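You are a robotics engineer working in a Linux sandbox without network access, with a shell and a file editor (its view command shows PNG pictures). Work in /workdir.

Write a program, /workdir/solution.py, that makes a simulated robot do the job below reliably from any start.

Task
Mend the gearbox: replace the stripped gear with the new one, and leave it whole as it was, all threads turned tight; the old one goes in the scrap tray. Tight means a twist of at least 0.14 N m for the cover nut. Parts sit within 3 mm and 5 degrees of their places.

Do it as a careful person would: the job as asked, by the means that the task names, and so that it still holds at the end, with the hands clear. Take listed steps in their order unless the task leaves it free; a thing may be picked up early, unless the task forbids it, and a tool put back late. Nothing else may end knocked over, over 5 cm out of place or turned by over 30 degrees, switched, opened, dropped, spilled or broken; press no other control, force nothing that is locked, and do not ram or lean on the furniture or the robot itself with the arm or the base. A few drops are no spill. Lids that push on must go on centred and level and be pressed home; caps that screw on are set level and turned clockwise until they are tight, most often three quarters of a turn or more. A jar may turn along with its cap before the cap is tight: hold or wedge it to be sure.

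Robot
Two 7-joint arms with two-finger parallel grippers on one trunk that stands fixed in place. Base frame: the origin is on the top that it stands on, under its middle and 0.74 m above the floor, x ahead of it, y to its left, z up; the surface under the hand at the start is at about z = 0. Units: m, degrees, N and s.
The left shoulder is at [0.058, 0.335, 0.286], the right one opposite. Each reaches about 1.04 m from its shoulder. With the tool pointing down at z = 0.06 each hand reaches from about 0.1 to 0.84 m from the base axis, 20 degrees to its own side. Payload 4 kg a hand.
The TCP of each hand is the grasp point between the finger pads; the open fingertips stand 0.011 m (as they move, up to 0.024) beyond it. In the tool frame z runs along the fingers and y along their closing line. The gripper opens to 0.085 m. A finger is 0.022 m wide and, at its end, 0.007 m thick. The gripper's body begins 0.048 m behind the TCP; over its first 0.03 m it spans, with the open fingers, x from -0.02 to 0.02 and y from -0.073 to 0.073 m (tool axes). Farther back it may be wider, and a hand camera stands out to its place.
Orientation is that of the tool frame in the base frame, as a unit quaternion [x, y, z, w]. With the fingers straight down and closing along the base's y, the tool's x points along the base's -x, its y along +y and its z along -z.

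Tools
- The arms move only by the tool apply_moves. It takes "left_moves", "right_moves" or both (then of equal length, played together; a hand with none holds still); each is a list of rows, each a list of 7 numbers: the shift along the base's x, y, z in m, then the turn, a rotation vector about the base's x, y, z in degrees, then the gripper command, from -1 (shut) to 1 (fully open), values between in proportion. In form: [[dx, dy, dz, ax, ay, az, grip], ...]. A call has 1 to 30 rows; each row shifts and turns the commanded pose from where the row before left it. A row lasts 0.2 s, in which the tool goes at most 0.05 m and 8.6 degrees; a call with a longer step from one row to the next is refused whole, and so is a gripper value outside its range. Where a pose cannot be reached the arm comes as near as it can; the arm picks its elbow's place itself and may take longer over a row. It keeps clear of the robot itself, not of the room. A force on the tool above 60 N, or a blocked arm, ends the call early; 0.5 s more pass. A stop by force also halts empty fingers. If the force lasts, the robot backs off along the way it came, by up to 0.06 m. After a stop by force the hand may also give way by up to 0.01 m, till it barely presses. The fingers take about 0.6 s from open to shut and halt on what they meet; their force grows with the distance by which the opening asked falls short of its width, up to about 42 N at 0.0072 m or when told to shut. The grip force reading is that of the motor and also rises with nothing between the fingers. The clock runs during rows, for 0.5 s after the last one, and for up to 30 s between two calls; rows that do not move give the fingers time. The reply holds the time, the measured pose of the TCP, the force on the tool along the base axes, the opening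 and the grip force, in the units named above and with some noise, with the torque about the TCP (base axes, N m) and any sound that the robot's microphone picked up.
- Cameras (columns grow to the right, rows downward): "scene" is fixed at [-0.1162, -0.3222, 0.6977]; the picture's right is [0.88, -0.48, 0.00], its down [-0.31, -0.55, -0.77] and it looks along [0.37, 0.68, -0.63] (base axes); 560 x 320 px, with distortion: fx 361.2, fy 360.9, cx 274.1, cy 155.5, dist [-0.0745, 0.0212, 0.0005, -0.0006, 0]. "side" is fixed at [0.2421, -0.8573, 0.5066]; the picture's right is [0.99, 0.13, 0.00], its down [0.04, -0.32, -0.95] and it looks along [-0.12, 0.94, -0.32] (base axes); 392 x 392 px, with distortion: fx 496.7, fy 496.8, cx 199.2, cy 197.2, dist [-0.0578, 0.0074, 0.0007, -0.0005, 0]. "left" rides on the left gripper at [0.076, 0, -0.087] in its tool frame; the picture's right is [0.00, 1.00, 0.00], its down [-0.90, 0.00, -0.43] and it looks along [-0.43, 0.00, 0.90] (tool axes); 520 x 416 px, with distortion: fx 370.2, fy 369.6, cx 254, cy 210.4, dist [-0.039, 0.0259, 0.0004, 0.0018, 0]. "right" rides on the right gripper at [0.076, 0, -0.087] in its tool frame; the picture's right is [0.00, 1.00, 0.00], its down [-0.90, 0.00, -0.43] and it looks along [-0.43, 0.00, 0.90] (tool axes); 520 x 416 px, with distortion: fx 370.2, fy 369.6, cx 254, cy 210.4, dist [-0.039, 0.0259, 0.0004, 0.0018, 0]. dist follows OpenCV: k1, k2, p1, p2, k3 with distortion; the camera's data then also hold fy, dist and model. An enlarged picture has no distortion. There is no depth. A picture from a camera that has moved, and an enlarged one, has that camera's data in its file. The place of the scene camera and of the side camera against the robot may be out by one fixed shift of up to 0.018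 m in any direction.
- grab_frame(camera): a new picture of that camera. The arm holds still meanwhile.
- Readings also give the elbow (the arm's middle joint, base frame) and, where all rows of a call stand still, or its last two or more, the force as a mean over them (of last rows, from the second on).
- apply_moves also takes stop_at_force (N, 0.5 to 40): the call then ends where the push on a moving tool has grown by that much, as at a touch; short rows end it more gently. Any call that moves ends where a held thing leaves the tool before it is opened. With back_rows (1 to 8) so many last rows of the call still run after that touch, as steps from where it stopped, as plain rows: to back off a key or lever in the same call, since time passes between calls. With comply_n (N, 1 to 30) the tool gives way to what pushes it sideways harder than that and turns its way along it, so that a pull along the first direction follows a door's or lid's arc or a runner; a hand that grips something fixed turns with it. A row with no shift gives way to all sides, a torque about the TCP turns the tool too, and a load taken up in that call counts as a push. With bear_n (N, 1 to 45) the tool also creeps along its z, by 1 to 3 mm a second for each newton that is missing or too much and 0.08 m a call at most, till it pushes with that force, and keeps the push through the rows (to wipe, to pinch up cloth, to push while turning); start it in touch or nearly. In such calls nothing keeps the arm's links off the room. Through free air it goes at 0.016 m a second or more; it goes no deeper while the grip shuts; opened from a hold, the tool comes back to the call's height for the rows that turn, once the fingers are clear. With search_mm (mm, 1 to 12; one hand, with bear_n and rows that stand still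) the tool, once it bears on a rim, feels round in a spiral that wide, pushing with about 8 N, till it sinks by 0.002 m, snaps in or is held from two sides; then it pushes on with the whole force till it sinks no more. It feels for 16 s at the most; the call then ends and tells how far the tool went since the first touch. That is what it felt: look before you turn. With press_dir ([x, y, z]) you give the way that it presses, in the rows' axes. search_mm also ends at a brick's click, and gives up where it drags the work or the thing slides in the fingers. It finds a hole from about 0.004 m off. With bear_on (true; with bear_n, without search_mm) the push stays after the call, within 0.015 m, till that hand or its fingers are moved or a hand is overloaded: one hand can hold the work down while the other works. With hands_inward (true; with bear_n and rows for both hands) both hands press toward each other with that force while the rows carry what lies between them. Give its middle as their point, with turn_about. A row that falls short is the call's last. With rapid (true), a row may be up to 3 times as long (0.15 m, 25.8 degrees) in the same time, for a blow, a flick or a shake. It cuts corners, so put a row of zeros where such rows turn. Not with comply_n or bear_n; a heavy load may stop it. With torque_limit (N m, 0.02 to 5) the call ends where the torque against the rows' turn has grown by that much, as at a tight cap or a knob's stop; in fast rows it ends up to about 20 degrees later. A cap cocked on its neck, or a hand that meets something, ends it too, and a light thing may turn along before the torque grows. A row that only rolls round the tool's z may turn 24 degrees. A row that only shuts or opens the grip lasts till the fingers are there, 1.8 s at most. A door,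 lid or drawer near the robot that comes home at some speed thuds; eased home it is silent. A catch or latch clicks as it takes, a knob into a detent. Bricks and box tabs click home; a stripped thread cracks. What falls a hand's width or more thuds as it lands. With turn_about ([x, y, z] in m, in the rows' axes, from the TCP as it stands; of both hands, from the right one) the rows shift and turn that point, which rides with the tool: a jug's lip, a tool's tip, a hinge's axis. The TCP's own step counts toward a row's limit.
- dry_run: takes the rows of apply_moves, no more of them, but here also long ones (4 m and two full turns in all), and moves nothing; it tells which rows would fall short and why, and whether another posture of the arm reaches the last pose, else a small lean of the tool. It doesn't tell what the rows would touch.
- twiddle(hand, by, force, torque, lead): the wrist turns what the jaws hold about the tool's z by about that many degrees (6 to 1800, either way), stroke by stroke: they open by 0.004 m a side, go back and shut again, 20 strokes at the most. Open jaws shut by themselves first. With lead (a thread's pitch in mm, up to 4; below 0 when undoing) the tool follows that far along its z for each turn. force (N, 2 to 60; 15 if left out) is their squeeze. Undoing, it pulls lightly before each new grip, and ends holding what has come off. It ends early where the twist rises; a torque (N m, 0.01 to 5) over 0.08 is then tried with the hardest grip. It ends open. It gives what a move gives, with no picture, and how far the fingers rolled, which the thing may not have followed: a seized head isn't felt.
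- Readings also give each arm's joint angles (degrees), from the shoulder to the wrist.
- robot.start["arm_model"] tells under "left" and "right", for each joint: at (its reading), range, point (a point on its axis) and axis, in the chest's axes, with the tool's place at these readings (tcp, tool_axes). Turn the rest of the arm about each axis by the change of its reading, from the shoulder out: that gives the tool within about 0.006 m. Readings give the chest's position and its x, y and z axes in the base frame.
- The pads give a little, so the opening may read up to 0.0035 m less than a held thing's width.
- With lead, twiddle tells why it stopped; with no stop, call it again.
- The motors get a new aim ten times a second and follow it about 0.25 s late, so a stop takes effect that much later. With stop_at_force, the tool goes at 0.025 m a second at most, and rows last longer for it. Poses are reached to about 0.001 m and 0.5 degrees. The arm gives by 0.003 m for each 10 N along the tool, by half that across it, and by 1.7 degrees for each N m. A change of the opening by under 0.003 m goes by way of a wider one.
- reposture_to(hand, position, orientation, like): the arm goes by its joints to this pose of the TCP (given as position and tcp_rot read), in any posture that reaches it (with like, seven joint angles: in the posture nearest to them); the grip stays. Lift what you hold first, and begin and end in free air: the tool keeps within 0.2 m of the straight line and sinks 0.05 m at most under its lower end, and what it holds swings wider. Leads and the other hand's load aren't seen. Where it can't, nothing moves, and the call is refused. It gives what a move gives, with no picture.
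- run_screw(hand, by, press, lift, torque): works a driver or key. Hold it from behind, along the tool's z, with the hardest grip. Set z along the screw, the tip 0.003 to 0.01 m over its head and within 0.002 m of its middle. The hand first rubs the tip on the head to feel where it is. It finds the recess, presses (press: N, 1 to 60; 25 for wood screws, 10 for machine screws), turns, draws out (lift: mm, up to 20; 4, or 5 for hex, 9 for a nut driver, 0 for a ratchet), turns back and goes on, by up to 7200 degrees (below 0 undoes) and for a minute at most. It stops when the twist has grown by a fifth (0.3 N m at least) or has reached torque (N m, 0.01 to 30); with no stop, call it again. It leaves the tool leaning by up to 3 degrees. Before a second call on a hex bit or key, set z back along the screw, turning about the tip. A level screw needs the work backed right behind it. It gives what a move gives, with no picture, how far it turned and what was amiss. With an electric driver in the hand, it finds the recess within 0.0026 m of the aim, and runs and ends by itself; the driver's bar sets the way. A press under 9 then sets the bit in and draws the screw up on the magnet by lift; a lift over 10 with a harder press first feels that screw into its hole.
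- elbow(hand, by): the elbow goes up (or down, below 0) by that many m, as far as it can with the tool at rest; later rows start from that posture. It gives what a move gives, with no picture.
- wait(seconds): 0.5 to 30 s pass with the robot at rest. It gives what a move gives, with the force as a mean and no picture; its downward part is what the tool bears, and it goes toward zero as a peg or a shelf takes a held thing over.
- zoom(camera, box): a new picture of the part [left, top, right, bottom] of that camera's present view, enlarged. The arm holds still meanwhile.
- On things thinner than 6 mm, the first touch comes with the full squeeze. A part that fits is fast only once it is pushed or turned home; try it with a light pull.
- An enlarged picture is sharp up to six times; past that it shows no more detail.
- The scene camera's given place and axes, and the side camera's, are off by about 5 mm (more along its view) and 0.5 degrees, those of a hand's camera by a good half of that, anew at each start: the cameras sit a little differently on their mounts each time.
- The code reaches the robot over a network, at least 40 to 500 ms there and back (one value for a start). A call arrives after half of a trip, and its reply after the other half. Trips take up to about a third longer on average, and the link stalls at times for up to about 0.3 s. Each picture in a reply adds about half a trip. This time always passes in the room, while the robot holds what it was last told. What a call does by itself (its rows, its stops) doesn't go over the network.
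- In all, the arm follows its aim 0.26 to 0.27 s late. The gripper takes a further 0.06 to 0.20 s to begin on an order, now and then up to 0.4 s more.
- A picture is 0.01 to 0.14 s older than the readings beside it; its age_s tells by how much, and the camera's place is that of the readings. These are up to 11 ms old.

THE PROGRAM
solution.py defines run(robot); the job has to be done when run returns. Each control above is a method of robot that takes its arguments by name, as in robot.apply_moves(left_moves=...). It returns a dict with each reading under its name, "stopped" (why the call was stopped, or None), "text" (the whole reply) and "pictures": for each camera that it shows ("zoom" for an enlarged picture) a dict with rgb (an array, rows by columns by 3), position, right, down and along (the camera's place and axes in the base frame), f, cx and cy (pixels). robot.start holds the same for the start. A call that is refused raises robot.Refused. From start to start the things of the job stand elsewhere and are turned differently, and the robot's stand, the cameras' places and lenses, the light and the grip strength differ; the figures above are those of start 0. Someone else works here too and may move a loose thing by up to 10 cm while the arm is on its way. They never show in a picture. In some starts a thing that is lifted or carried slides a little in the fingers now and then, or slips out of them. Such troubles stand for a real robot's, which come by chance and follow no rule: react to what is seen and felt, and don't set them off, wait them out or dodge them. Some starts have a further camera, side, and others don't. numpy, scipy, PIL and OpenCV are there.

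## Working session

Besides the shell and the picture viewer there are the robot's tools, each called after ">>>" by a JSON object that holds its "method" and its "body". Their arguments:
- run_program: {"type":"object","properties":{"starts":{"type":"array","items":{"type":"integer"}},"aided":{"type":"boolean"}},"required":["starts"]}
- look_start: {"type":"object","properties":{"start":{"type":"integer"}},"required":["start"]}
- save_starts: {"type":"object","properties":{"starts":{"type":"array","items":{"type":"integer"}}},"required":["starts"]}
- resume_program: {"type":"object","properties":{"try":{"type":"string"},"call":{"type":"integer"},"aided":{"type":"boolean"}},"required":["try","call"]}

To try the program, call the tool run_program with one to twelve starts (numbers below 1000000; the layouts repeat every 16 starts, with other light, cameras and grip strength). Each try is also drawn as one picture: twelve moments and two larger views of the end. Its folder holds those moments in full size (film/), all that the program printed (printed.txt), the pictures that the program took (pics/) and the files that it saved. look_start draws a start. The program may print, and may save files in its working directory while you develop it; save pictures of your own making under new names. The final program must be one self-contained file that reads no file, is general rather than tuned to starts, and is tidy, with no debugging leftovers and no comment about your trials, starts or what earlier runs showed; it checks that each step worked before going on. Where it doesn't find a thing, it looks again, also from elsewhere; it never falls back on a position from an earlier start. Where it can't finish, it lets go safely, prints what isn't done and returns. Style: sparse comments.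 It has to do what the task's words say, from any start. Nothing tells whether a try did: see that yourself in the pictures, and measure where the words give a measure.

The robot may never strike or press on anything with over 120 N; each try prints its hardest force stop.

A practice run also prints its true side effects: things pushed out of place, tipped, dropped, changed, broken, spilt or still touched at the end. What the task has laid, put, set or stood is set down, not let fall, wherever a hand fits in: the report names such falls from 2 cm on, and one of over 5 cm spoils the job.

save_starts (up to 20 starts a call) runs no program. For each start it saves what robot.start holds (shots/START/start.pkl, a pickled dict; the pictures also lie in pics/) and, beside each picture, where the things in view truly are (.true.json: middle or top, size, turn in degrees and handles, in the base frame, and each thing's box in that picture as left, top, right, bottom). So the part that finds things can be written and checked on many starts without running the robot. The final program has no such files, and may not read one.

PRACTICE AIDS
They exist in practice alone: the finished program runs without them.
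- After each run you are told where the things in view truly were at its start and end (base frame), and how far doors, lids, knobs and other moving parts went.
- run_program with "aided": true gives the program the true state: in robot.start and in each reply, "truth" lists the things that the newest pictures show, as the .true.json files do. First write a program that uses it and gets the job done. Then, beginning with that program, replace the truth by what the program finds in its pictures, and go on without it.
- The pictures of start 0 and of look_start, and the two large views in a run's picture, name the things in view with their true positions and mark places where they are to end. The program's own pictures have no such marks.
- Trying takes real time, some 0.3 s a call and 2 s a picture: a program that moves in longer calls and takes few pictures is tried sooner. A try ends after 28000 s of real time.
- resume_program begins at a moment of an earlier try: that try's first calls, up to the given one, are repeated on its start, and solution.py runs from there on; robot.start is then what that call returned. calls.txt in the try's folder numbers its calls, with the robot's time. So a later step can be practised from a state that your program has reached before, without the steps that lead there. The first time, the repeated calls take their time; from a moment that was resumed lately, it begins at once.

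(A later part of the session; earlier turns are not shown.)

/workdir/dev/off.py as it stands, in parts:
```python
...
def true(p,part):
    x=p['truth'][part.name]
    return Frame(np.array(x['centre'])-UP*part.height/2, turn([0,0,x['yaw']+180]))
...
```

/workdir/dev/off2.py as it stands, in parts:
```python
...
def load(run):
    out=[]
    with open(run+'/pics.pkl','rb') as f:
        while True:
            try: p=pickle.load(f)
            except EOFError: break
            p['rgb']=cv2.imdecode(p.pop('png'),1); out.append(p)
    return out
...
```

```bash
cd /workdir; sed -n 520,780p src/d_job.py
```

```text
                raise Trouble(f"the {host.name} is not where it was")
            way = (self.places[host](offset), *way[1:])
            if distance(point, way[0]) < 0.005:
                self.arm.follow([self.hold_pose(*way) + 0.03 * RISE], 0.01)
                if self.lower(way, entry):
                    return self.release()
                self.draw(0.02)
        raise NoWay(f"the {self.load.name} does not go into the {host.name}")

    def seat(self):
        """Puts the load in its place in the gearbox, and keeps hold of it."""
        part, arm = self.load, self.arm
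        note('== seat', part.name)
        point = self.box([*part.seat[:2], STUD_TOP - part.entry] if part is NUT else part.seat)
        self.make_room(self.box(NUT.seat))
        for _ in range(3):
            way = self.bring(self.ways_to(point), 0.016 if part is NUT else 0.045)
            if part is COVER:
                top = self.places[SPINDLE](0.059 * UP) - self.box(SPINDLE.seat)
                over_spindle = self.hold_pose(point + top * [1, 1, 0] + 0.036 * UP, way[1])
                arm.follow([over_spindle])
                arm.settle(over_spindle)
                arm.shift(-0.012 * UP, 0.002, stop_at_force=3)
            if self.lower(way, part.entry):
                return way
            self.draw(max(0.005, self.hold_pose(*way)[2] + 0.04 - arm.pose[2]))
        if part is not NEW_GEAR:
            self.done.discard(ORDER[ORDER.index(part) - 1])
        raise Trouble(f"the {part.name} does not go home")

    # The nut

    def nut_pose(self, foot, yaw):
        """The fingers stay well above the cover, lest they drag it round."""
        return self.grip_pose(Frame([*self.box(NUT.seat)[:2], foot + 0.002]), (yaw, 0, 0), -NUT_OFFSET)

    def reach_nut(self, foot):
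        """Brings the open fingers round the nut on its stud; gives the yaws between which they can turn it."""
        arm, self.hold = self.arm, NUT.holds[0]
        self.make_room(self.box(NUT.seat))
        arm.grip(self.hold.opening)
        if distance(arm.frame.p, self.nut_pose(foot, arm.pose[3])[:3]) > 0.006:
            if not any(self.go(self.nut_pose(foot + 0.026, yaw), [self.nut_pose(foot, yaw)]) for yaw in (-210, -180, -240, -135)):
                raise NoWay("the nut is out of reach")
            pose = self.nut_pose(foot, arm.pose[3])
            arm.settle(pose + 0.026 * RISE, 0.001)
            if not arm.follow([pose], 0.005, stop_at_force=4):
                self.miss(NUT)
                raise Trouble("the fingers met something beside the nut")
        now = arm.pose[3]
        low, high = (next((yaw for yaw in yaws if arm.reaches([self.nut_pose(foot, at) for at in np.linspace(now, yaw, 6)])), now)
                     for yaws in (range(-285, int(now), 15), range(max(-90, int(now)), int(now), -15)))
        if high - low < 45:
            raise NoWay("there is no room to turn the nut")
        note('span', low, high)
        return low, min(high, low + 192)

    def regrip_nut(self, foot, yaw):
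        """The open fingers turn back above the gear's stem, which stands close by."""
        arm, goal, above = self.arm, self.nut_pose(foot, yaw), self.nut_pose(foot + 0.007, self.arm.pose[3])
        arm.set_opening(self.hold.opening)
        arm.play([arm.row(), arm.row(above[:3] - arm.frame.p), *arm.stroke(yaw - arm.pose[3], 0), arm.row(-0.007 * UP)])
        arm.settle(goal, 0.0009)
        arm.grip(0.0)
        if abs(arm.width - self.hold.width) > 0.003:
            arm.grip(self.hold.opening)
            self.miss(NUT)
            raise Trouble("no hold on the nut")

    def unscrew(self):
        note('== unscrew')
        arm, foot, turned = self.arm, self.places[NUT].p[2], 0.0
        self.done.discard(NUT)
        low, high = self.reach_nut(foot)
        while turned < 3600:
            self.regrip_nut(foot, low)
            start = arm.pose[3]
            arm.play(arm.stroke(high - start, (high - start) / 360 * PITCH, 12 if turned else 8))
            angle = max(arm.pose[3] - start, 10)
            turned, foot = turned + angle, min(foot + angle / 360 * PITCH, STUD_TOP - NUT.entry)
            self.places[NUT] = self.box * Frame([*NUT.seat[:2], foot])
            gripped = arm.frame
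            arm.shift(0.006 * UP, 0.001, stop_at_force=4)
            if arm.pose[2] > gripped.p[2] + 0.004 or arm.width < self.hold.width - 0.004:
                note('turned', turned)
                self.take_hold(NUT, arm.frame * gripped.inverse() * self.places[NUT])
                return self.draw(0.008)
        raise Trouble("the nut does not come off")

    def run_down(self, low, high):
        """Screws the nut on till it meets the cover."""
        arm, foot, turned, jams = self.arm, self.places[NUT].p[2], 0.0, 0
        while turned < 3600 and jams < 3:
            self.regrip_nut(foot, high)
            start = arm.pose[3]
            if turned < 350 and foot > NUT.seat[2] + 0.004:
                arm.play(arm.stroke(low - start, 0, 8), bear_n=4, comply_n=2)
            else:
                arm.play(arm.stroke(low - start, (low - start) / 360 * PITCH), torque_limit=0.08)
            angle = max(start - arm.pose[3], 10)
            turned, foot = turned + angle, max(foot - angle / 360 * PITCH, NUT.seat[2])
            self.places[NUT] = self.box * Frame([*NUT.seat[:2], foot])
            if arm.stopped:
                if self.nut_gap() < 0.002:
                    return True
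                jams += 1
        return False

    def nut_gap(self):
        TR.tag = 'gap nut'
        seat = self.box * Frame(NUT.seat)
        views = self.sight.close_up(NUT, seat, 0.015)
        fits = [align(NUT.shape, seat * Frame(gap * UP), views, [0.0002, 0.0002, 0.004, 0, 0, 0], Sight.FINE[1:])
                for gap in (0, 0.003, 0.006)]
        frame, score = max(fits, key=lambda fit: fit[1])
        note('nut gap', 1000 * (frame.p[2] - seat.p[2]), '%.2f' % score, ERR(NUT, frame))
        return frame.p[2] - seat.p[2] if score > 0.4 else math.inf

    def tighten(self):
        note('== tighten')
        arm = self.arm
        low, high = self.reach_nut(self.places[NUT].p[2])
        if not self.run_down(low, high):
            self.unscrew()
            raise Trouble("the nut does not run down its thread")
        # A weak grip slips on the knurl and takes more strokes to draw the nut tight.
        note('== slip')
        strokes, firm = int(np.clip(round(12 - arm.reply["right_grasp_force"] / 4), 2, 9)), 0
        for _ in range(strokes):
            self.regrip_nut(NUT.seat[2], min(high, (low + high) / 2 + 30))
            arm.play(arm.stroke(-min(60, high - low), 0, 2), torque_limit=0.25)
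            firm += arm.stopped
            note('twist', arm.reply["right_moment"][2])
            if firm == 2:
                break
        arm.grip(self.hold.opening)
        arm.shift(0.045 * UP)
        arm.grip(0.085)

    def check_closed(self):
        if not any(self.go((*self.box.p[:2], 0.13, yaw, 0, 0)) for yaw in (-270, -225, -180)):
            raise NoWay("the gearbox cannot be looked at")
        if not self.look(COVER) or not self.is_seated(COVER):
            self.done.discard(COVER)
            raise Trouble("the cover has shifted under the nut")
        if self.nut_gap() > 0.0025:
            self.miss(NUT)
            raise Trouble("the nut is not down on the cover")

    # The course of the job

    def take(self, part):
        if self.load not in (None, part):
            self.park(self.load)
        if self.load is None:
            if part is NUT and self.is_seated(NUT):
                self.unscrew()
            else:
                self.pick(part)

    def park(self, part):
        self.take(part)
        try:
            if part is SPINDLE and COVER in self.parked and self.places[COVER].tilt < 3:
                self.put_in(COVER, (NUT.seat[0], 0, 0.001), SPINDLE.entry)
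        except NoWay:
            pass
        if self.load is not None:
            self.set_down()
        self.parked.add(part)

    def install(self, part):
        if part is not NUT or self.load is not None or not self.is_seated(NUT):
            self.take(part)
            if abs(self.slant) > 27:
                return self.park(part)
            try:
                if part is OLD_GEAR:
                    return self.put_in(TRAY, TRAY_FLOOR * UP, 0)
                way = self.seat()
            except NoWay:
                self.park(part)
                raise
            if part is not NUT:
                return self.release()
            self.load, self.places[NUT] = None, Frame(way[0])
        self.tighten()
        self.check_closed()
        self.done.add(NUT)

    def step(self):
        if TRAY not in self.places and TRAY not in self.missing:
            return self.survey()
        if self.missing:
            return self.find(self.missing[0])
        wanted = next(part for part in ORDER if part not in self.done)
        for part in reversed(ORDER[max(ORDER.index(wanted) + 1, 2):]):
            if part not in self.parked:
                return self.park(part)
        self.install(wanted)

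    def back_off(self, trouble):
        """After a failed step: up and away, with whatever is still in the fingers."""
        arm = self.arm
        if self.load is None and arm.width > 0.004:
            arm.grip(max(arm.width + 0.008, 0.0425 * (arm.command + 1)))
        if arm.pose[2] < 0.14:
            arm.shift(0.035 * UP, 0.005, stop_at_force=10)
        if isinstance(trouble, NoWay):
            if distance(arm.frame.p[:2], arm.left_base) < 0.18:
                arm.left_away(arm.frame.p)
            with suppress(Trouble):
                self.retreat()

    def work(self):
        troubles = 0
        for _ in range(60):
            if len(self.done) == len(ORDER) and not self.missing:
                return
            try:
                self.check_load()
                self.step()
            except Trouble as trouble:
                print(f"{trouble}.".capitalize()); note('TROUBLE', trouble)
                self.back_off(trouble)
                troubles += 1
                if troubles > 14:
                    break
        raise Stuck("too much has gone wrong")

    def leave(self):
        """Sets down what is still held and takes the hand clear."""
        for _ in range(3):
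            try:
                self.check_load()
                if self.load is not None:
                    self.set_down()
            except Trouble as trouble:
                self.back_off(trouble)
        if self.load is not None:
            self.arm.shift(-min(self.arm.pose[2], 0.3) * UP, 0.004, stop_at_force=3)
            self.arm.grip(self.hold.opening)
        self.arm.shift(max(0.0, 0.22 - self.arm.pose[2]) * UP, 0.02)
        self.arm.grip(0.085)


def run(robot):
    job = Job(robot)
    try:
        job.work()
        print("The gearbox is mended.")
    except (Stuck, robot.Refused) as reason:
        print(f"Not finished: {reason}. Not in place: {', '.join(part.name for part in ORDER if part not in job.done)}.")
    job.leave()
```

```bash
cd /workdir; cat src/b_view.py src/c_sight.py; cat dev/trace2.py dev/trace.py dev/x2.py
```

```text
# Pictures

def ramp(value, low, high):
    return np.clip((value - low) / (high - low), 0, 1)


BENCH_TINT = np.array([-0.125, 0.0, -0.135])
COLOURS = {
    "bench": lambda r, b, light: ramp(-r - b, 0.06, 0.16) * ramp(b - r, 0.3, 0.15) * ramp(r - b, 0.45, 0.3),
    "blue": lambda r, b, light: ramp(b - r, 0.15, 0.5) * ramp(b, 0.1, 0.3),
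    "brass": lambda r, b, light: ramp(-b, 0.25, 0.65) * ramp(r, -0.08, 0.02) * ramp(r, 0.65, 0.45),
    "brown": lambda r, b, light: ramp(r - b, 0.25, 0.55) * ramp(r, 0.0, 0.12) * ramp(r + b, 0.55, 0.25),
    "red": lambda r, b, light: ramp(r + b, 0.4, 0.7) * ramp(r, 0.5, 0.8),
    "white": lambda r, b, light: ramp(light, 0.1, 0.7) * ramp(np.hypot(r, b), 0.3, 0.15),
    "grey": lambda r, b, light: ramp(light, -0.3, 0.1) * ramp(r + b, -0.16, -0.04) * ramp(np.hypot(r, b), 0.3, 0.15),
    "dark": lambda r, b, light: ramp(light, 0.1, -0.3) * ramp(r + b, -0.16, -0.04) * ramp(np.hypot(r, b), 0.3, 0.15),
}


def log_colours(rgb, blur):
    return np.log(cv2.GaussianBlur(rgb.astype(np.float32), (0, 0), blur) + 6)


def bench_colour(pictures):
    pixels = np.vstack([log_colours(picture["rgb"], 2)[::4, ::4].reshape(-1, 3) for picture in pictures])
    pixels = pixels[pixels[:, 1] > 3.6]
    green = 2 * pixels[:, 1] - pixels[:, 0] - pixels[:, 2]
    pixels = pixels[green > np.percentile(green, 70)]
    return np.median(pixels - pixels[:, 1:2], 0) + np.median(pixels[:, 1])


class View:
    """One picture of the hand's camera, with its colours referred to the bench's."""

    def __init__(self, picture, hiding, bench, mount, shift):
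        rgb, self.f = picture["rgb"], picture["f"]
        self.centre = np.array([picture["cx"], picture["cy"]])
        if picture.get("dist") is not None:
            lens = np.array([[self.f, 0, self.centre[0]], [0, picture["fy"], self.centre[1]], [0, 0, 1]])
            plain = lens.copy()
            plain[1, 1] = self.f
            rgb = cv2.undistort(rgb, lens, np.array(picture["dist"]), None, plain)
        self.rgb, self.size, self.mount = rgb, np.array(rgb.shape[1::-1]), mount
        self.given = Frame(-shift) * Frame.of_camera(picture)
        self.log = log_colours(rgb, 1.0) - (bench - BENCH_TINT).astype(np.float32)
        self.maps = {}
        self.clear = np.zeros(rgb.shape[:2], np.uint8)
        self.clear[3:-3, 3:-3] = 1
        for corners in hiding:
            outline = np.clip(self.project(corners), -3000, 3000).astype(np.int32)
            cv2.fillConvexPoly(self.clear, cv2.convexHull(outline), 0)

    @property
    def camera(self):
        return self.given.nudged(self.mount, self.given.R)

    def project(self, points, camera=None):
        local = (camera or self.camera).inverse()(points)
        return local[..., :2] / np.maximum(local[..., 2:], 0.005) * self.f + self.centre

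    def pick(self, image, pixels):
        index = np.clip(np.rint(pixels), 0, self.size - 1).astype(int)
        return image[index[..., 1], index[..., 0]]

    def blend(self, image, pixels):
        return cv2.remap(image, pixels.astype(np.float32), None, cv2.INTER_LINEAR, borderMode=cv2.BORDER_REPLICATE)

    def likeness(self, colour):
        if colour not in self.maps:
            log = cv2.GaussianBlur(self.log, (0, 0), 1.5) if colour == "bench" else self.log
            light = log[..., 1]
            self.maps[colour] = COLOURS[colour](log[..., 0] - light, log[..., 2] - light, light).astype(np.float32)
        return self.maps[colour]

    def evidence(self, colour, size):
        """How much more a pixel has the colour than its surroundings have."""
        if (colour, size) not in self.maps:
            like = self.likeness(colour) * self.clear
            spread = size * self.f / self.camera.p[2]
            around = cv2.blur(like, (int(3 * spread) | 1,) * 2) / (cv2.blur(np.float32(self.clear), (int(3 * spread) | 1,) * 2) + 1e-3)
            self.maps[colour, size] = (cv2.GaussianBlur(like, (0, 0), 0.0015 * self.f / self.camera.p[2]) - 0.8 * around) * self.clear
        return self.maps[colour, size]

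    def outline(self, shape, frame, spacing=0.0012):
        """Points on the visible outlines of a shape, in its own axes, with their normals in the picture."""
        eye = frame.inverse()(self.camera.p)[2]
        order = sorted(shape, key=lambda s: max(s.corners[:, 2].min() - eye, eye - s.corners[:, 2].max())
                       - 0.002 * (s.colour == "hole") + 1e-4 * np.ptp(s.corners[:, 2]))
        flat = [self.project(frame(solid.corners)) for solid in order]
        hulls = [cv2.convexHull(pixels.astype(np.float32), returnPoints=False)[:, 0] for pixels in flat]
        scale = self.f / np.linalg.norm(self.camera.p - frame.p)
        sides = []
        for pixels, hull in zip(flat, hulls):
            side = pixels[np.roll(hull, -1)] - pixels[hull]
            length = np.linalg.norm(side, axis=1) + 1e-9
            sides.append((length, side[:, ::-1] * [1, -1] / length[:, None]))
        found = []
        for k, (solid, hull, (length, normals)) in enumerate(zip(order, hulls, sides)):
            ends = np.r_[0, np.cumsum(length)]
            along = np.arange(0, ends[-1], spacing * scale)
            side = np.searchsorted(ends, along, "right") - 1
            share = ((along - ends[side]) / length[side])[:, None]
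            points = solid.corners[hull[side]] * (1 - share) + solid.corners[np.roll(hull, -1)[side]] * share
            pixels = self.project(frame(points))
            seen = self.pick(self.clear, pixels) > 0
            for j in range(k):
                seen &= ((pixels[:, None] - flat[j][hulls[j]]) * sides[j][1]).sum(-1).max(1) > 0.0004 * scale
            found.append((solid.colour, points[seen], normals[side][seen]))
        return [piece for piece in found if len(piece[1])]

    def edges(self, shape, frame, offsets):
        """Outline points, their normals in pixels per metre, and how edge-like the picture is at offsets along these."""
        found = []
        for colour, points, normals in self.outline(shape, frame):
            world = frame(points)
            normals = normals * (self.f / self.camera.inverse()(world)[:, 2:])
            line = self.project(world)[:, None] + normals[:, None] * offsets[:, None]
            gap = normals[:, None] * max(0.0003, offsets[1] - offsets[0])
            taps = [line + side * normals[:, None, ::-1] * [1, -1] for side in (-0.001, 0, 0.001)]
            step = sum(self.blend(self.log, tap - gap) - self.blend(self.log, tap + gap) for tap in taps) / 3
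            contrast = np.abs(step.mean(-1)) + 2 * np.ptp(step, axis=-1)
            window = np.ones((1, 2 * min(15, math.ceil(0.0012 / (offsets[1] - offsets[0]))) + 1), np.uint8)
            strength = contrast / (cv2.dilate(contrast, window) + 0.15)
            if colour == "hole":
                strength *= np.where(step.mean(-1) < 0, 0.9, 0.5)
            elif colour == "steel":
                strength *= 0.8
            else:
                like = self.likeness(colour)
                fall = sum(self.blend(like, tap - 3 * gap) - self.blend(like, tap + 3 * gap) for tap in taps) / 3
                strength *= 0.6 + 0.4 * np.clip(1.5 * fall, -1, 1)
            found.append((points, normals, strength * self.pick(self.clear, line)))
        return [np.vstack(column) for column in zip(*found)]


def align(shape, frame, views, slack, reaches, mount_slack=None, axes=np.eye(3)):
    """Fits a shape's outlines to the pictures. Slack: how far each of its six coordinates may be expected to move."""
    slack = np.r_[slack, np.zeros(6) if mount_slack is None else mount_slack]
    free, total, nudge = np.flatnonzero(slack), np.zeros(12), np.eye(6) * 1e-5
    for reach in reaches:
        offsets = np.linspace(-reach, reach, 31)
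        slopes, strengths = [], []
        for view in views:
            found = view.edges(shape, frame, offsets)
            if not found:
                continue
            points, normals, strength = found
            start = view.project(frame(points))
            moved = [view.project(frame.nudged(nudge[k], axes)(points)) if k < 6 else
                     view.project(frame(points), view.camera.nudged(nudge[k - 6], view.given.R)) for k in free]
            slopes.append(((np.array(moved) - start) * normals).sum(-1).T / (normals ** 2).sum(1, keepdims=True) / 1e-5)
            strengths.append(strength)
        if not slopes:
            return frame, 0.0
        slope, strength, step = np.vstack(slopes), np.vstack(strengths) ** 2, np.zeros(len(free))
        for blur in reach * np.geomspace(0.45, 0.15, 10):
            weights = strength * np.exp(-0.5 * ((offsets - (slope @ step)[:, None]) / blur) ** 2)
            mass = weights.sum(1)
            aim = weights @ offsets / (mass + 1e-9)
            trust = mass / (mass + 0.2) / (3 * blur) ** 2
            stiffness = slope.T @ (slope * trust[:, None]) + np.diag(slack[free] ** -2)
            step = np.linalg.solve(stiffness, slope.T @ (trust * aim) - total[free] / slack[free] ** 2)
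        change = np.zeros(12)
        change[free] = step
        total += change
        frame = frame.nudged(change[:6], axes)
        views[0].mount += change[6:]
    near = np.abs(offsets - (slope @ step)[:, None]) < 0.0005
    return frame, float(np.sqrt((strength * near).max(1)).mean())


def body_points(shape):
    """Points spread through the coloured solids, by colour."""
    random, found = np.random.default_rng(0), []
    for solid in shape:
        if solid.colour in COLOURS and np.ptp(solid.corners[:, 2]) > 0:
            middle = solid.corners.mean(0)
            corners = solid.corners[random.permutation(len(solid.corners))[:20]]
            found.append((solid.colour, middle + (corners - middle) * random.uniform(0.55, 0.92, (20, 1))))
    return found


def colour_match(views, colour, size, points):
    """Mean evidence for a colour at the points, over the views that show them."""
    total, count = 0.0, 0.6
    for view in views:
        pixels = view.project(points)
        total, count = total + view.pick(view.evidence(colour, size), pixels), count + view.pick(view.clear, pixels)
    return total / count


def poses_by_colour(shape, views, spots, count, upright):
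    """Likely poses of a shape whose first solid lies at one of the spots."""
    random, groups = np.random.default_rng(0), body_points(shape)
    anchor = shape[0].corners.mean(0)
    size = round(float(np.ptp(np.vstack([solid.corners for solid in shape]), axis=0).max()) / 2, 3)
    probes = np.vstack([ring(0.3 * np.ptp(shape[0].corners[:, 1]), 0, 6), np.zeros(3)])
    value = colour_match(views, shape[0].colour, size, spots[:, None] + probes).mean(1)
    for _ in range(count):
        spot = spots[value.argmax()]
        if value.max() < 0.08:
            return
        value[np.linalg.norm(spots - spot, axis=1) < 0.012 + size / 2] = 0
        at = spot + random.normal(0, 0.25 * size, (2000, 3)) * [1, 1, not upright]
        if upright:
            turns = Rotation.from_rotvec(random.uniform(0, 2 * np.pi, (2000, 1)) * UP)
        else:
            turns = Rotation.from_quat(random.normal(size=(2000, 4)))
        for spread in np.geomspace(1, 0.1, 8):
            R = turns.as_matrix().transpose(0, 2, 1)
            clouds = [(points - anchor) @ R + at[:, None] for _, points in groups]
            score = np.mean([colour_match(views, colour, size, cloud).mean(1) for (colour, _), cloud in zip(groups, clouds)], 0)
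            score += 30 * np.minimum(0, np.min([cloud[..., 2].min(1) for cloud in clouds], 0))
            best = np.argsort(-score)[:40]
            frame = Frame(at[best[0]], R[best[0]].T) * Frame(-anchor)
            parents, fresh = np.tile(best, 12), spread * (np.arange(480) >= 40)[:, None]
            at = at[parents] + fresh * random.normal(0, 0.005, (480, 3)) * [1, 1, not upright]
            turns = Rotation.from_rotvec(fresh * random.normal(0, 0.3, (480, 3)) * [not upright, not upright, 1]) * turns[parents]
        yield frame, float(score[best[0]])


class Sight:
    """What the hand's camera can tell. Scores run from 0 to 1."""
    FINE = (0.007, 0.004, 0.002, 0.0012)

    def __init__(self, robot, arm):
        self.robot, self.arm = robot, arm
        self.mount, self.shift, self.bench = np.zeros(6), np.zeros(3), None
        self.lens = robot.start["pictures"]["right"]
        self.eye = arm.frame.inverse() * Frame.of_camera(self.lens)

    def snap(self, point=None, half=0.0, load=()):
        """A picture, enlarged round the point if one is given, with the hand's place and what hides the view."""
        hand = self.arm.frame
        hiding = [hand(piece) for piece in (*finger_pieces(self.arm.width), *load)]
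        if point is not None:
            local, size = (hand * self.eye).inverse()(point), np.array(self.lens["rgb"].shape[1::-1])
            scale = self.lens["f"] / max(local[2], 0.05)
            extent = np.minimum(half * scale * np.array([1.25, 1.0]), size / 2)
            centre = np.clip(local[:2] * scale + [self.lens["cx"], self.lens["cy"]], extent, size - extent)
            box = [int(value) for value in np.r_[centre - extent, centre + extent]]
            return self.robot.zoom(camera="right", box=box)["pictures"]["zoom"], hand, hiding
        return self.robot.grab_frame(camera="right")["pictures"]["right"], hand, hiding

    def views(self, shots):
        if self.bench is None and shots:
            self.bench = bench_colour([picture for picture, _, _ in shots])
            self.shift = np.mean([picture["position"] - hand(HAND_CAMERA) for picture, hand, _ in shots], 0)
        return [View(picture, hiding, self.bench, self.mount, self.shift) for picture, _, hiding in shots]

    def close_up(self, part, frame, margin, load=()):
        return self.views([self.snap(frame(part.middle), part.radius + margin, load)])

    @staticmethod
    def bare_bench(views):
        cells = np.dstack([Terrain.XY, np.zeros(Terrain.SHAPE)])
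        bare = np.zeros(Terrain.SHAPE, bool)
        for view in views:
            seen = view.pick(view.likeness("bench") * view.clear, view.project(cells)) > 0.5
            bare |= cv2.morphologyEx(np.uint8(seen), cv2.MORPH_OPEN, disc(2)) > 0
        return bare

    @staticmethod
    def search(part, views, spots, count, upright, reaches=FINE):
        """Where the thing may be, best first, as (frame, score of its outline, score of its colours)."""
        slack = [0.01, 0.01, 0, 0, 0, 0.1] if upright else [0.01, 0.01, 0.01, 0.3, 0.3, 0.3]
        flips = {COVER: ([0, 0, 180], [180, 0, 0], [0, 180, 0]), NUT: ([180, 0, 0],)}.get(part, ())
        anchor, found = Frame(part.shape[0].corners.mean(0)), []
        for frame, colour in poses_by_colour(part.shape, views, spots, count, upright):
            starts = [frame * anchor * Frame(R=turn(flip)) * anchor.inverse() for flip in ([0, 0, 0], *flips)]
            starts = [start for start in starts if start.tilt <= 90 or not (upright or part is COVER)]
            fits = [align(part.shape, start, views, slack, reaches) for start in starts]
            fits = [(frame, score * (frame(part.corners)[:, 2].min() > -0.008)) for frame, score in fits]
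            found.append((*max(fits, key=lambda fit: fit[1]), colour))
        return sorted(found, key=lambda item: -item[1] * item[2])

    @staticmethod
    def resting(part, views, near):
        """The best fit among the ways in which the part could lie on the bench; these get the benefit of the doubt."""
        anchor, fits = part.shape[0].corners.mean(0), []
        for rest in part.rests:
            for heading in range(0, 360, 45 if rest else 360):
                R = turn([0, 0, near.heading + heading]) @ turn([0, rest, 0])
                start = Frame([*(near(anchor) - R @ anchor)[:2], -(part.corners @ R[2]).min()], R)
                fits.append(align(part.shape, start, views, [0.01, 0.01, 0.0005, 0.01, 0.01, 0.3], Sight.FINE))
        frame, score = max(fits, key=lambda fit: fit[1])
        return frame, score + 0.03

    def look(self, part, guess, pinned=False, load=()):
        """The place of a thing close to where it is expected, or None. A pinned one can only lean."""
        broad = part in (COVER, TRAY)
        views = self.close_up(part, guess, 0.025 if broad else 0.015, load)
        if pinned:
            slack = np.array([0.0003, 0.0003, 0, 0.07, 0.07, 0])
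        else:
            slack = np.array([0.005, 0.005, 0, 0, 0, 0.1 * (broad or guess.tilt > 20)])
        fits = [align(part.shape, guess, views, slack, self.FINE)]
        if broad and guess.tilt < 1 and abs(guess.p[2]) < 0.003:
            spots = guess(part.shape[0].corners.mean(0)) + block((-0.04, 0.04), (-0.04, 0.04), (0, 0), 0.004)
            fits += [(frame, score - 0.04) for frame, score, _ in self.search(part, views, spots, 1, True)]
        for x, y, _ in ring(1.0, 0, 6):
            if max(score for _, score in fits) < 0.5:
                start = guess.nudged(slack * [x, y, 0, x, y, 0], np.eye(3))
                fits.append(align(part.shape, start, views, slack, self.FINE))
        frame, score = max(fits, key=lambda fit: fit[1])
        note('look', part.name, '%.2f' % score, ERR(part, frame))
        return frame if score > (0.3 if pinned else 0.42) else None

    def held(self, part, hold, grasp, lifted):
        """The part's place in the hand. Only once it is lifted can it have slid down."""
        hand = self.arm.frame
        guess, axes = hand * grasp, attitude(hand.heading)
        views = self.close_up(part, guess, 0.008)
        slack = np.array([0.0003, 0.0002, 0.005, 0, 0.02, 0] if lifted else [0.001, 0.0002, 0.0002, 0, 0.01, 0])
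        slack[5] = 0.01 * (part is COVER)
        grip = Frame(guess(hold.contact * UP))

        def fit(slide, swing):
            start = grip.nudged(np.array([0, 0, slide, 0, swing, 0]), axes) * grip.inverse() * guess
            return align(part.shape, start, views, slack, self.FINE[1:], axes=axes)

        frame, score = fit(0, 0)
        changes = [(slide, 0) for slide in (0.004, 0.008, 0.012, -0.004) if lifted]
        changes += [(slide, swing) for slide in (0, 0.005) for swing in (-0.5, -0.3, -0.15, 0.15, 0.3, 0.5) if score < 0.45]
        for change in changes:
            other, other_score = fit(*change)
            if other_score > score + 0.04:
                frame, score = other, other_score
        note('held', part.name, '%.2f' % score, ERR(part, frame), 'change', np.round(1000 * axes.T @ (frame.p - guess.p), 1))
        return hand.inverse() * frame if score > 0.33 else grasp

    def await_rest(self, part, frame, load):
        """Watches a thing till it has stopped rolling."""
        colour = part.shape[0].colour
        before, = self.close_up(part, frame, 0.03, load)
        for _ in range(20):
            self.arm.wait(2)
            view, = self.close_up(part, frame, 0.03, load)
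            if view.clear.shape == before.clear.shape:
                change = cv2.GaussianBlur(view.likeness(colour) - before.likeness(colour), (0, 0), 1.5) * view.clear
                area = (np.abs(change) > 0.35).sum() * (distance(view.camera.p, frame.p) / view.f) ** 2
                note('rest area', area * 1e6)
                if area < 1e-5:
                    return
            before = view


def ERR(part, frame):
    x = TR.truth.get(NAMES.get(part.name, part.name))
    if x is None: return 'at %s t%.0f h%.1f' % (np.round(1000 * frame(part.middle), 1).tolist(), frame.tilt, frame.heading)
    h = part.corners[:, 2].max()
    return 'err %s t%.0f/%.0f' % (np.round(1000 * (frame([0, 0, h / 2]) - x['centre']), 1).tolist(), frame.tilt, x['tilt'])


import pickle, time, traceback
NAMES = {'cover nut': 'nut', 'gear cover': 'cover', 'clutch spindle': 'spindle', 'stripped gear': 'stripped gear', 'new gear': 'new gear', 'scrap tray': 'tray'}
class Traced:
    def __init__(self, robot):
        self._r = robot; self.start = robot.start; self.Refused = robot.Refused; self.truth = {}; self.n = 0
        self.f = open('log.txt', 'w'); self.pf = open('pics.pkl', 'wb'); self.shown = {}; self.tag = ''; self.last = robot.start
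        self._upd(robot.start)
    def _upd(self, r):
        t = r.get('truth') or []
        for x in (t['things'] if isinstance(t, dict) else t):
            if 'centre' in x: self.truth[NAMES.get(x['name'], x['name'])] = x
    def note(self, *a):
        self.f.write('# ' + ' '.join(str(np.round(x, 4).tolist()) if isinstance(x, (np.ndarray, float)) else str(x) for x in a) + '\n'); self.f.flush()
    def __getattr__(self, name):
        fn = getattr(self._r, name)
        def call(**k):
            self.n += 1
            try: r = fn(**k)
            except self.Refused as e:
                self.f.write('%d %s REFUSED %s\n' % (self.n, name, str(e)[:200])); raise
            self._upd(r)
            if name == 'dry_run':
                self.f.write('%d dry %s\n' % (self.n, 'no %d: ' % len(k['right_moves']) + r['text'].replace('\n', ' | ')[:300] if 'fall short' in r['text'] else 'ok')); return r
            if name in ('grab_frame', 'zoom'):
                p = dict(r['pictures']['zoom' if name == 'zoom' else k['camera']]); p['png'] = cv2.imencode('.png', p.pop('rgb'))[1]
                p.update(n=self.n, tag=self.tag, cam=k['camera'], truth=dict(self.truth), tcp=self.last['right_position'], quat=self.last['right_tcp_rot'], w=self.last['right_grip_width'])
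                pickle.dump(p, self.pf); self.pf.flush(); self.f.write('%d pic %s\n' % (self.n, self.tag)); return r
            self.last = r
            R = Rotation.from_quat(r['right_tcp_rot']).as_matrix(); g = r['right_joint angles'][6] - 100
            ch = ''
            for n_, x in self.truth.items():
                v = (x['centre'], x['yaw'], x['tilt'])
                if self.shown.get(n_) != v:
                    self.shown[n_] = v; ch += ' %s%s y%.0f t%.0f' % (n_[:5], [round(c * 1000) for c in x['centre']], x['yaw'], x['tilt'])
            extra = ' | '.join(x for x in r['text'].split('\n') if x.strip() and not x.startswith(('left_', 'right_', 'chest', 'time_s', 'truth', 'right joints', 'left joints')))
            self.f.write('%d %s t%.1f [%.1f %.1f %.1f] y%.1f l%.1f F%s M%s w%.1f g%.0f %s%s %s\n' % (self.n, name[:3] + (str(len(k['right_moves'])) if 'right_moves' in k else ''), r['time_s'], *[c * 1000 for c in r['right_position']],
                g + wrap(math.degrees(math.atan2(-R[0, 1], R[1, 1])) - g), math.degrees(math.atan2(R[2, 0], -R[2, 2])), r['right_contact_force'], r['right_moment'], r['right_grip_width'] * 1000, r['right_grasp_force'],
                ','.join('%s=%s' % (a[:4], b) for a, b in k.items() if a not in ('right_moves', 'hand', 'position', 'orientation', 'like')), ch, extra[:260])); self.f.flush()
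            return r
        return call

_run = run
def run(robot):
    global TR
    TR = Traced(robot); t0 = time.time()
    try: _run(TR)
    except Exception:
        TR.note(traceback.format_exc()); print(traceback.format_exc()[-900:])
    print('sim %.0f s, real %.0f s, %d calls' % (TR.last['time_s'], time.time() - t0, TR.n))
def note(*a): TR.note(*a)

_bring = Job.bring
DROPS = dict(p=0.3, most=3, parts=None)
def bring(self, ways, above):
    if not hasattr(self, 'rng'):
        self.rng = np.random.default_rng(int(1e4 * sum(TR.start['right_position']) + 1e4 * TR.start['left_position'][1])); self.drops = 0
    part, here = self.load, self.arm.pose
    if self.drops >= DROPS['most'] or self.rng.random() > DROPS['p'] or (DROPS['parts'] and part.name not in DROPS['parts']):
        return _bring(self, ways, above)
    self.drops += 1
    go, share = self.go, self.rng.uniform(0.0, 1.15)
    follow = self.arm.follow
    def cut(poses, step=0.03, **k):
        rows = self.arm.rows_through(poses, step)
        self.arm.follow = follow
        self.arm.play(rows[:max(1, int(share * len(rows)))])
        self.arm.grip(self.hold.width + 0.006); self.arm.wait(0.5); self.arm.grip(0.0)
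        note('DROP', part.name, 'share %.2f' % share, self.arm.pose); print('drop', part.name)
        return False
    self.arm.follow = cut
    try: return _bring(self, ways, above)
    finally: self.arm.follow = follow
Job.bring = bring
```

```bash
cd /workdir; ls runs | awk -F_ '{print $1}' | uniq -c | tail -12; for f in $(grep -l "slipped out" runs/0{2,3}*/log.txt); do n=$(grep -c DROP $f); echo "$f drops=$n $(grep 'slipped out' $f | tr '\n' ';') END: $(tail -n 3 $(dirname $f)/printed.txt | head -c 200 | tr '\n' ' ')"; done | cut -c1-330
```

```text
      1 023
      1 024
      2 025
      2 026
      2 027
      2 028
     12 029
      7 030
      2 031
     12 032
      1 034
     12 035
runs/031_start5/log.txt drops=0 # TROUBLE the nut has slipped out; END: The hand was stopped on its way. The gearbox is mended. sim 770 s, real 1196 s, 662 calls 
runs/032_start20/log.txt drops=0 # TROUBLE the cover has slipped out;# TROUBLE the cover has slipped out; END: The cover has slipped out. The gearbox is mended. sim 724 s, real 1267 s, 439 calls 
runs/032_start24/log.txt drops=0 # TROUBLE the spindle has slipped out; END: The cover is out of reach. The gearbox is mended. sim 1124 s, real 2013 s, 915 calls 
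runs/032_start25/log.txt drops=0 # TROUBLE the cover has slipped out; END: The cover has slipped out. The gearbox is mended. sim 756 s, real 1323 s, 490 calls 
runs/035_start16/log.txt drops=1 # TROUBLE the stripped gear has slipped out; END: The stripped gear is out of reach. Not finished: too much has gone wrong. Not in place: stripped gear, new gear, spindle, cover, nut. sim 998 s, real 1472 s, 557 calls 
runs/035_start21/log.txt drops=2 # TROUBLE the cover has slipped out;# TROUBLE the stripped gear has slipped out; END: The stripped gear is not where it was. Not finished: too much has gone wrong. Not in place: stripped gear, new gear, spindle, cover, nut. sim 1210 s, real 1653 s, 757 calls 
runs/035_start27/log.txt drops=2 # TROUBLE the new gear has slipped out;# TROUBLE the nut has slipped out; END: The nut is out of reach. Not finished: too much has gone wrong. Not in place: nut. sim 983 s, real 1514 s, 685 calls 
runs/035_start28/log.txt drops=3 # TROUBLE the nut has slipped out;# TROUBLE the nut has slipped out;# TROUBLE the nut has slipped out; END: The nut has slipped out. Not finished: too much has gone wrong. Not in place: cover, nut. sim 1655 s, real 2238 s, 881 calls 
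runs/035_start29/log.txt drops=1 # TROUBLE the spindle has slipped out; END: The spindle is out of reach. Not finished: too much has gone wrong. Not in place: stripped gear, new gear, spindle, cover, nut. sim 877 s, real 1346 s, 539 calls 
runs/035_start30/log.txt drops=1 # TROUBLE the spindle has slipped out;# TROUBLE the spindle has slipped out; END: The spindle has slipped out. Not finished: too much has gone wrong. Not in place: spindle, cover, nut. sim 1994 s, real 3118 s, 1629 calls 
runs/035_start31/log.txt drops=2 # TROUBLE the nut has slipped out;# TROUBLE the spindle has slipped out;# TROUBLE the cover has slipped out; END: The cover is out of reach. Not finished: too much has gone wrong. Not in place: cover, nut. sim 1449 s, real 2134 s, 1029 calls 
runs/035_start34/log.txt drops=3 # TROUBLE the spindle has slipped out;# TROUBLE the spindle has slipped out;# TROUBLE the spindle has slipped out; END: The spindle does not come down to the bench. The gearbox is mended. sim 977 s, real 1510 s, 602 calls 
runs/035_start36/log.txt drops=1 # TROUBLE the nut has slipped out; END: The nut is out of reach. Not finished: too much has gone wrong. Not in place: stripped gear, new gear, spindle, cover, nut. sim 903 s, real 1280 s, 494 calls 
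runs/035_start37/log.txt drops=2 # TROUBLE the spindle has slipped out;# TROUBLE the spindle has slipped out; END: ValueError: zero-size array to reduction operation minimum which has no identity  sim 997 s, real 1460 s, 655 calls 
runs/035_start40/log.txt drops=3 # TROUBLE the stripped gear has slipped out;# TROUBLE the nut has slipped out;# TROUBLE the cover has slipped out; END: The nut does not run down its thread. Not finished: too much has gone wrong. Not in place: nut. sim 1902 s, real 2644 s, 1152 calls 
runs/035_start41/log.txt drops=0 # TROUBLE the cover has slipped out; END: The cover is out of reach. Not finished: too much has gone wrong. Not in place: stripped gear, new gear, spindle, cover, nut. sim 912 s, real 1393 s, 551 calls 
```

```bash
cd /workdir; cat dev/off2.py dev/t11.py dev/t10.py; python3 - <<'E'
import json,glob
for s in range(16):
    fs=glob.glob(f'shots/{s}/**/*.true.json',recursive=True)
    d={}
    for f in fs:
        j=json.load(open(f)); j=j['things'] if isinstance(j,dict) else j
        for x in j:
            if 'centre' in x: d[x['name']]=([round(c*1000) for c in x['centre'][:2]],round(x.get('yaw',0)))
    print(s,{k:v for k,v in d.items() if k in('scrap tray','new gear','tray') or 'leaf' in k or 'card' in k})
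E
```

```text
import pickle, sys, glob, time
import numpy as np, cv2
src=''.join(open('/workdir/src/%s.py'%n).read() for n in ('a_base','b_view','c_sight','d_job'))+open('/workdir/dev/trace2.py').read()
class _T: truth={}; tag=''
TR=_T(); NAMES = {'cover nut': 'nut', 'gear cover': 'cover', 'clutch spindle': 'spindle', 'scrap tray': 'tray'}
def note(*a): print('#',*[np.round(x,4).tolist() if isinstance(x,(np.ndarray,float)) else x for x in a])
exec(compile(src,'src','exec'))
def load(run):
    out=[]
    with open(run+'/pics.pkl','rb') as f:
        while True:
            try: p=pickle.load(f)
            except EOFError: break
            p['rgb']=cv2.imdecode(p.pop('png'),1); out.append(p)
    return out
def shot(p):
    hand=Frame(p['tcp'],Rotation.from_quat(p['quat']).as_matrix())
    return p,hand,[hand(x) for x in finger_pieces(p['w'])]
def sight_for(pics,run=None):
    s=Sight.__new__(Sight); s.mount=np.zeros(6); s.shift=np.zeros(3); s.bench=None
    first=[]
    for p in pics:
        if p['tag']!='tour': break
        first.append(p)
    s.views([shot(p) for p in first])
    if run:
        for l in open(run+'/log.txt'):
            if l.startswith('# calibrated'): s.mount[:]=eval(l[l.rindex('['):])
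    return s
exec(open('/workdir/dev/off2.py').read())
import os
def job_for(run):
    pics=load(run); s=sight_for(pics,run); n=int(run.split('start')[1])%16
    class R: start=pickle.load(open('/workdir/shots/%d/start.pkl'%n,'rb'))
    job=Job(R); job.sight=s
    first=[]
    for p in pics:
        if p['tag']!='tour': break
        first.append(p)
    tr=dict(pics[len(first)+2]['truth'])
    job.bare=s.bare_bench(s.views([shot(p) for p in first]))
    c=tr['cover']; job.box=Frame.upright([c['centre'][0],c['centre'][1],0],90)
    job.bare|=Terrain.inside(job.box,np.add(BASE_SIZE,0.008))
    t=tr['tray']; job.register(TRAY,Frame.upright([*t['centre'][:2],0],t['yaw']))
    g=tr['new gear']; job.register(NEW_GEAR,Frame([*g['centre'][:2],0]))
    job.arm.reply=dict(R.start); job.arm.reply['right_tcp_rot']=Rotation.from_matrix(attitude(-240)).as_quat(); job.arm.reply['right_joint angles']=[0]*6+[-140]
    job.arm.reply['right_position']=[0.19,0.12,0.14]
    return job,tr
def rest_frame(part,xy,tilt,az):
    R=turn([0,0,az])@turn([0,tilt,0]); a=R@part.shape[0].corners.mean(0)
    return Frame([xy[0]-a[0],xy[1]-a[1],-(part.corners@R[2]).min()],R)
if __name__=='__main__':
    rng=np.random.default_rng(1); res={112:[]}
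    for run in sorted(glob.glob('/workdir/runs/032_start*')):
        job,tr=job_for(run); home=job.places.pop(NEW_GEAR).p; 
        job.bare|=Terrain.within(home,0.03)
        if home[1]>0.36: job.bare|=(Terrain.XY[...,1]>tr['gearbox leaflet']['centre'][1]+0.215)&(Terrain.XY[...,1]<0.6)&(Terrain.XY[...,0]>0.12)
        job.go=lambda *a,**k: True; job.arm.grip=lambda w: None
        for tilt in res:
            k=0
            while k<12:
                a=rng.uniform(0,2*np.pi); xy=home[:2]+rng.uniform(0.03,0.1)*np.array([np.cos(a),np.sin(a)])
                f=rest_frame(NEW_GEAR,xy,tilt,rng.uniform(0,360)); job.places.pop(NEW_GEAR,None)
                if job.terrain().gap(f(NEW_GEAR.corners)*[1,1,0],0.002)<0: continue
                k+=1; job.places[NEW_GEAR]=f
                try: pose=job.approach(NEW_GEAR)[1]; res[tilt].append(1)
                except NoWay: res[tilt].append(0); print(run[-2:],tilt,np.round(xy,3),round(bearing(f.R[1,2],f.R[0,2])),end=' | ')
    print(); print({k:np.mean(v) for k,v in res.items()})
exec(open('/workdir/dev/off2.py').read())
run=sys.argv[1]; pics=load(run); s=sight_for(pics,run)
ims=[]
for tags in (('tour',),('tour','around'),('tour','around','inspect')):
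    views=s.views([shot(p) for p in pics if p['tag'].startswith(tags)])
    bare=s.bare_bench(views); t0=time.time(); g=Terrain(bare); print(time.time()-t0)
    im=cv2.applyColorMap(np.uint8(g.height/0.27*255),cv2.COLORMAP_JET); im[bare&(g.height==0)]=0
    x=pics[-1]['truth'].get('gearbox leaflet')
    if x:
        c=Frame.upright(x['centre'],x['yaw'])(np.array([[1,1,0],[1,-1,0],[-1,-1,0],[-1,1,0]])*np.array(x['size'])/2)
        cv2.polylines(im,[np.int32((c[:,:2]-Terrain.LOW)/Terrain.CELL)[:,::-1].copy()],True,(255,255,255),1)
    ims.append(im[::-1,::-1])
cv2.imwrite('/workdir/tmp/a.png',np.hstack(ims))
0 {'new gear': ([262, 419], -95), 'gearbox leaflet': ([391, 153], -89), 'scrap tray': ([177, 39], -106), 'coil former leaflet': ([384, -360], -90)}
1 {'new gear': ([239, 323], 78), 'gearbox leaflet': ([390, 182], -89)}
2 {'new gear': ([241, 186], 70), 'gearbox leaflet': ([391, 178], -90), 'scrap tray': ([44, 172], -12)}
3 {'new gear': ([238, 304], 177), 'gearbox leaflet': ([384, 193], -89), 'scrap tray': ([141, 32], -103), 'coil former leaflet': ([384, -360], -90)}
4 {'new gear': ([50, 146], -16), 'gearbox leaflet': ([360, 206], -85), 'scrap tray': ([123, 37], -91), 'coil former leaflet': ([384, -360], -90)}
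5 {'new gear': ([229, 102], -15), 'gearbox leaflet': ([385, 264], -88), 'coil former leaflet': ([384, -310], -90)}
6 {'new gear': ([249, 389], -141), 'gearbox leaflet': ([389, 204], -90), 'scrap tray': ([209, 3], -124)}
7 {'new gear': ([85, 101], -32), 'gearbox leaflet': ([379, 157], -90), 'scrap tray': ([168, -1], -79), 'coil former leaflet': ([384, -360], -90)}
8 {'new gear': ([242, 301], -83), 'gearbox leaflet': ([384, 190], -90), 'scrap tray': ([175, 60], 11)}
9 {'new gear': ([41, 111], -163), 'gearbox leaflet': ([360, 202], -92), 'scrap tray': ([140, 22], -74), 'coil former leaflet': ([384, -360], -90)}
10 {'new gear': ([64, 218], -33), 'gearbox leaflet': ([356, 119], -91), 'scrap tray': ([126, 12], -117)}
11 {'new gear': ([81, 50], -161), 'gearbox leaflet': ([362, 207], -89), 'scrap tray': ([196, 71], -80)}
12 {'new gear': ([264, 421], 65), 'gearbox leaflet': ([354, 138], -93), 'scrap tray': ([189, 30], -87)}
13 {'new gear': ([245, 164], -144), 'gearbox leaflet': ([384, 190], -90), 'scrap tray': ([169, 17], -91), 'coil former leaflet': ([384, -360], -90)}
14 {'new gear': ([66, 245], -143), 'gearbox leaflet': ([367, 194], -88), 'scrap tray': ([121, 0], -64)}
15 {'new gear': ([60, 141], 34), 'gearbox leaflet': ([362, 169], -96), 'scrap tray': ([130, 23], -67)}
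```

```bash
cd /workdir; for r in 032_start20 032_start24 032_start25 035_start41 035_start21 035_start31 035_start40; do echo "== $r"; grep -n -B4 "TROUBLE the \(cover\|spindle\) has slipped" runs/$r/log.txt | grep -v " dry " | cut -c1-260 | sed 's/M\[[^]]*\]//' ; done
```

```text
== 032_start20
136-122 app1 t230.5 [219.7 -39.6 70.4] y-210.1 l-0.5 F[0.1, 0.0, -0.7]  w54.2 g21 stop=4 cover[220, -40, 54] y-30 t1 stops so far: 1
137-123 pic held cover
138-# held cover 0.70 err [-0.6, 0.5, -0.6] t1/1 change [-0.2, -0.1, 0.6]
139-124 app10 t232.6 [221.3 -40.0 55.3] y-210.1 l-0.5 F[0.7, -1.3, 0.1]  w0.0 g16 stop=4 cover[221, -37, 4] y-35 t0 stops so far: 1 | stopped in row 5 (right hand): the held thing left the tool; the commanded pose is now the measured one
140:# TROUBLE the cover has slipped out
--
181-159 app1 t273.8 [221.2 -37.8 21.5] y-214.7 l0.0 F[0.0, 0.4, -0.6]  w54.0 g21  cover[221, -38, 4] y-35 t0 stops so far: 1
182-160 pic held cover
183-# held cover 0.71 err [-0.1, 0.6, -0.1] t0/0 change [0.1, -0.2, 0.1]
184-161 app3 t275.6 [220.8 -38.0 31.7] y-214.7 l0.0 F[-0.7, 0.5, 1.5]  w0.2 g11 stop=10 cover[221, -36, 4] y-34 t0 stops so far: 1
185:# TROUBLE the cover has slipped out
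== 032_start24
334-# == put in cover
335-290 rep t430.1 [0.9 238.7 70.8] y-269.8 l0.1 F[-0.1, 0.2, 0.6]  w10.1 g44  hardest press of base, trunk or arm so far: 55 N | stops so far: 1
337-292 app5 t432.9 [0.4 237.1 117.6] y-270.3 l-0.2 F[-1.0, 0.2, -0.3]  w0.0 g32  spind[1, 239, 31] y-94 t0 hardest press of base, trunk or arm so far: 55 N | stops so far: 1 | stopped in row 5 (right hand): the held thing left the tool; the
338:# TROUBLE the spindle has slipped out
== 032_start25
371-319 rep t420.1 [-1.9 159.4 30.5] y-90.2 l-0.4 F[-0.1, -0.3, -0.9]  w54.0 g25  
372-320 rep t421.9 [-1.9 159.4 30.5] y-90.2 l-0.4 F[0.0, -0.3, 0.1]  w54.0 g25  
374-322 app14 t424.2 [5.1 160.2 111.8] y-90.3 l-0.1 F[2.2, -0.1, 1.1]  w0.0 g21  cover[-2, 159, 4] y-91 t0 stopped in row 7 (right hand): the held thing left the tool; the commanded pose is now the measured one
375:# TROUBLE the cover has slipped out
== 035_start41
133-120 app10 t246.9 [161.5 190.1 114.0] y-269.4 l-0.1 F[0.0, 0.3, -0.9]  w53.9 g28 stop=10 cover[161, 190, 96] y-90 t0 
134-# == set down cover
136-122 app17 t252.1 [219.1 -34.7 113.6] y-269.7 l-0.6 F[-0.5, 1.8, -0.1]  w0.0 g23  cover[227, -24, 4] y-80 t0 coil [384, -360, 133] y-90 t0 stopped in row 15 (right hand): the held thing left the tool; the commanded pose is now the meas
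137:# TROUBLE the cover has slipped out
== 035_start21
243-229 app1 t376.1 [159.4 22.1 74.1] y-269.4 l-0.6 F[-0.4, 0.4, 0.1]  w60.2 g0  cover[159, 22, 4] y-87 t0 
244-230 wai t377.3 [159.4 22.1 74.0] y-269.4 l-0.6 F[-0.2, 0.5, 0.6]  w60.2 g0 seco=0.5 
245-231 app1 t378.9 [159.4 22.1 74.0] y-269.4 l-0.6 F[0.5, -0.4, 0.8]  w0.2 g21  
246-# DROP cover share 1.04 [0.1594, 0.0221, 0.074, -269.3526, -0.6474, 0.1657]
247:# TROUBLE the cover has slipped out
== 035_start31
319-265 app1 t422.8 [171.9 -46.8 104.6] y-255.0 l-0.2 F[0.6, 0.4, 0.6]  w15.6 g0  spind[171, -47, 31] y-86 t0 
320-266 wai t423.9 [171.9 -46.8 104.6] y-255.0 l-0.2 F[-0.5, 0.0, 0.2]  w15.6 g0 seco=0.5 
321-267 app1 t425.0 [171.9 -46.8 104.6] y-255.0 l-0.2 F[-0.8, 0.8, -0.4]  w0.1 g34  
322-# DROP spindle share 0.21 [0.1719, -0.0468, 0.1046, -255.0454, -0.224, -0.461]
323:# TROUBLE the spindle has slipped out
--
397-327 app3 t499.1 [189.5 -80.0 31.7] y-239.6 l-0.1 F[0.7, -0.2, 0.3]  w54.2 g41 stop=10 cover[189, -79, 14] y-59 t0 
398-# == seat cover
400-329 app19 t502.0 [183.0 -22.6 114.1] y-246.4 l0.3 F[0.5, 0.2, -0.5]  w0.0 g33  cover[213, -6, 17] y-111 t30 stopped in row 10 (right hand): the held thing left the tool; the commanded pose is now the measured one
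401:# TROUBLE the cover has slipped out
== 035_start40
616-513 app1 t879.9 [161.2 189.4 113.7] y-269.7 l-0.1 F[-0.2, 0.2, 0.7]  w60.3 g0  new g[159, 196, 47] y-75 t4 spind[162, 171, 57] y-151 t5 cover[160, 188, 67] y-80 t11 
617-514 wai t881.0 [161.2 189.4 113.6] y-269.7 l-0.1 F[0.3, 0.0, -0.2]  w60.3 g0 seco=0.5 
618-515 app1 t882.4 [161.2 189.4 113.6] y-269.7 l-0.1 F[-0.2, -0.4, -1.0]  w0.1 g25  
619-# DROP cover share 0.16 [0.1612, 0.1894, 0.1136, -269.6759, -0.0808, 0.0813]
620:# TROUBLE the cover has slipped out
```

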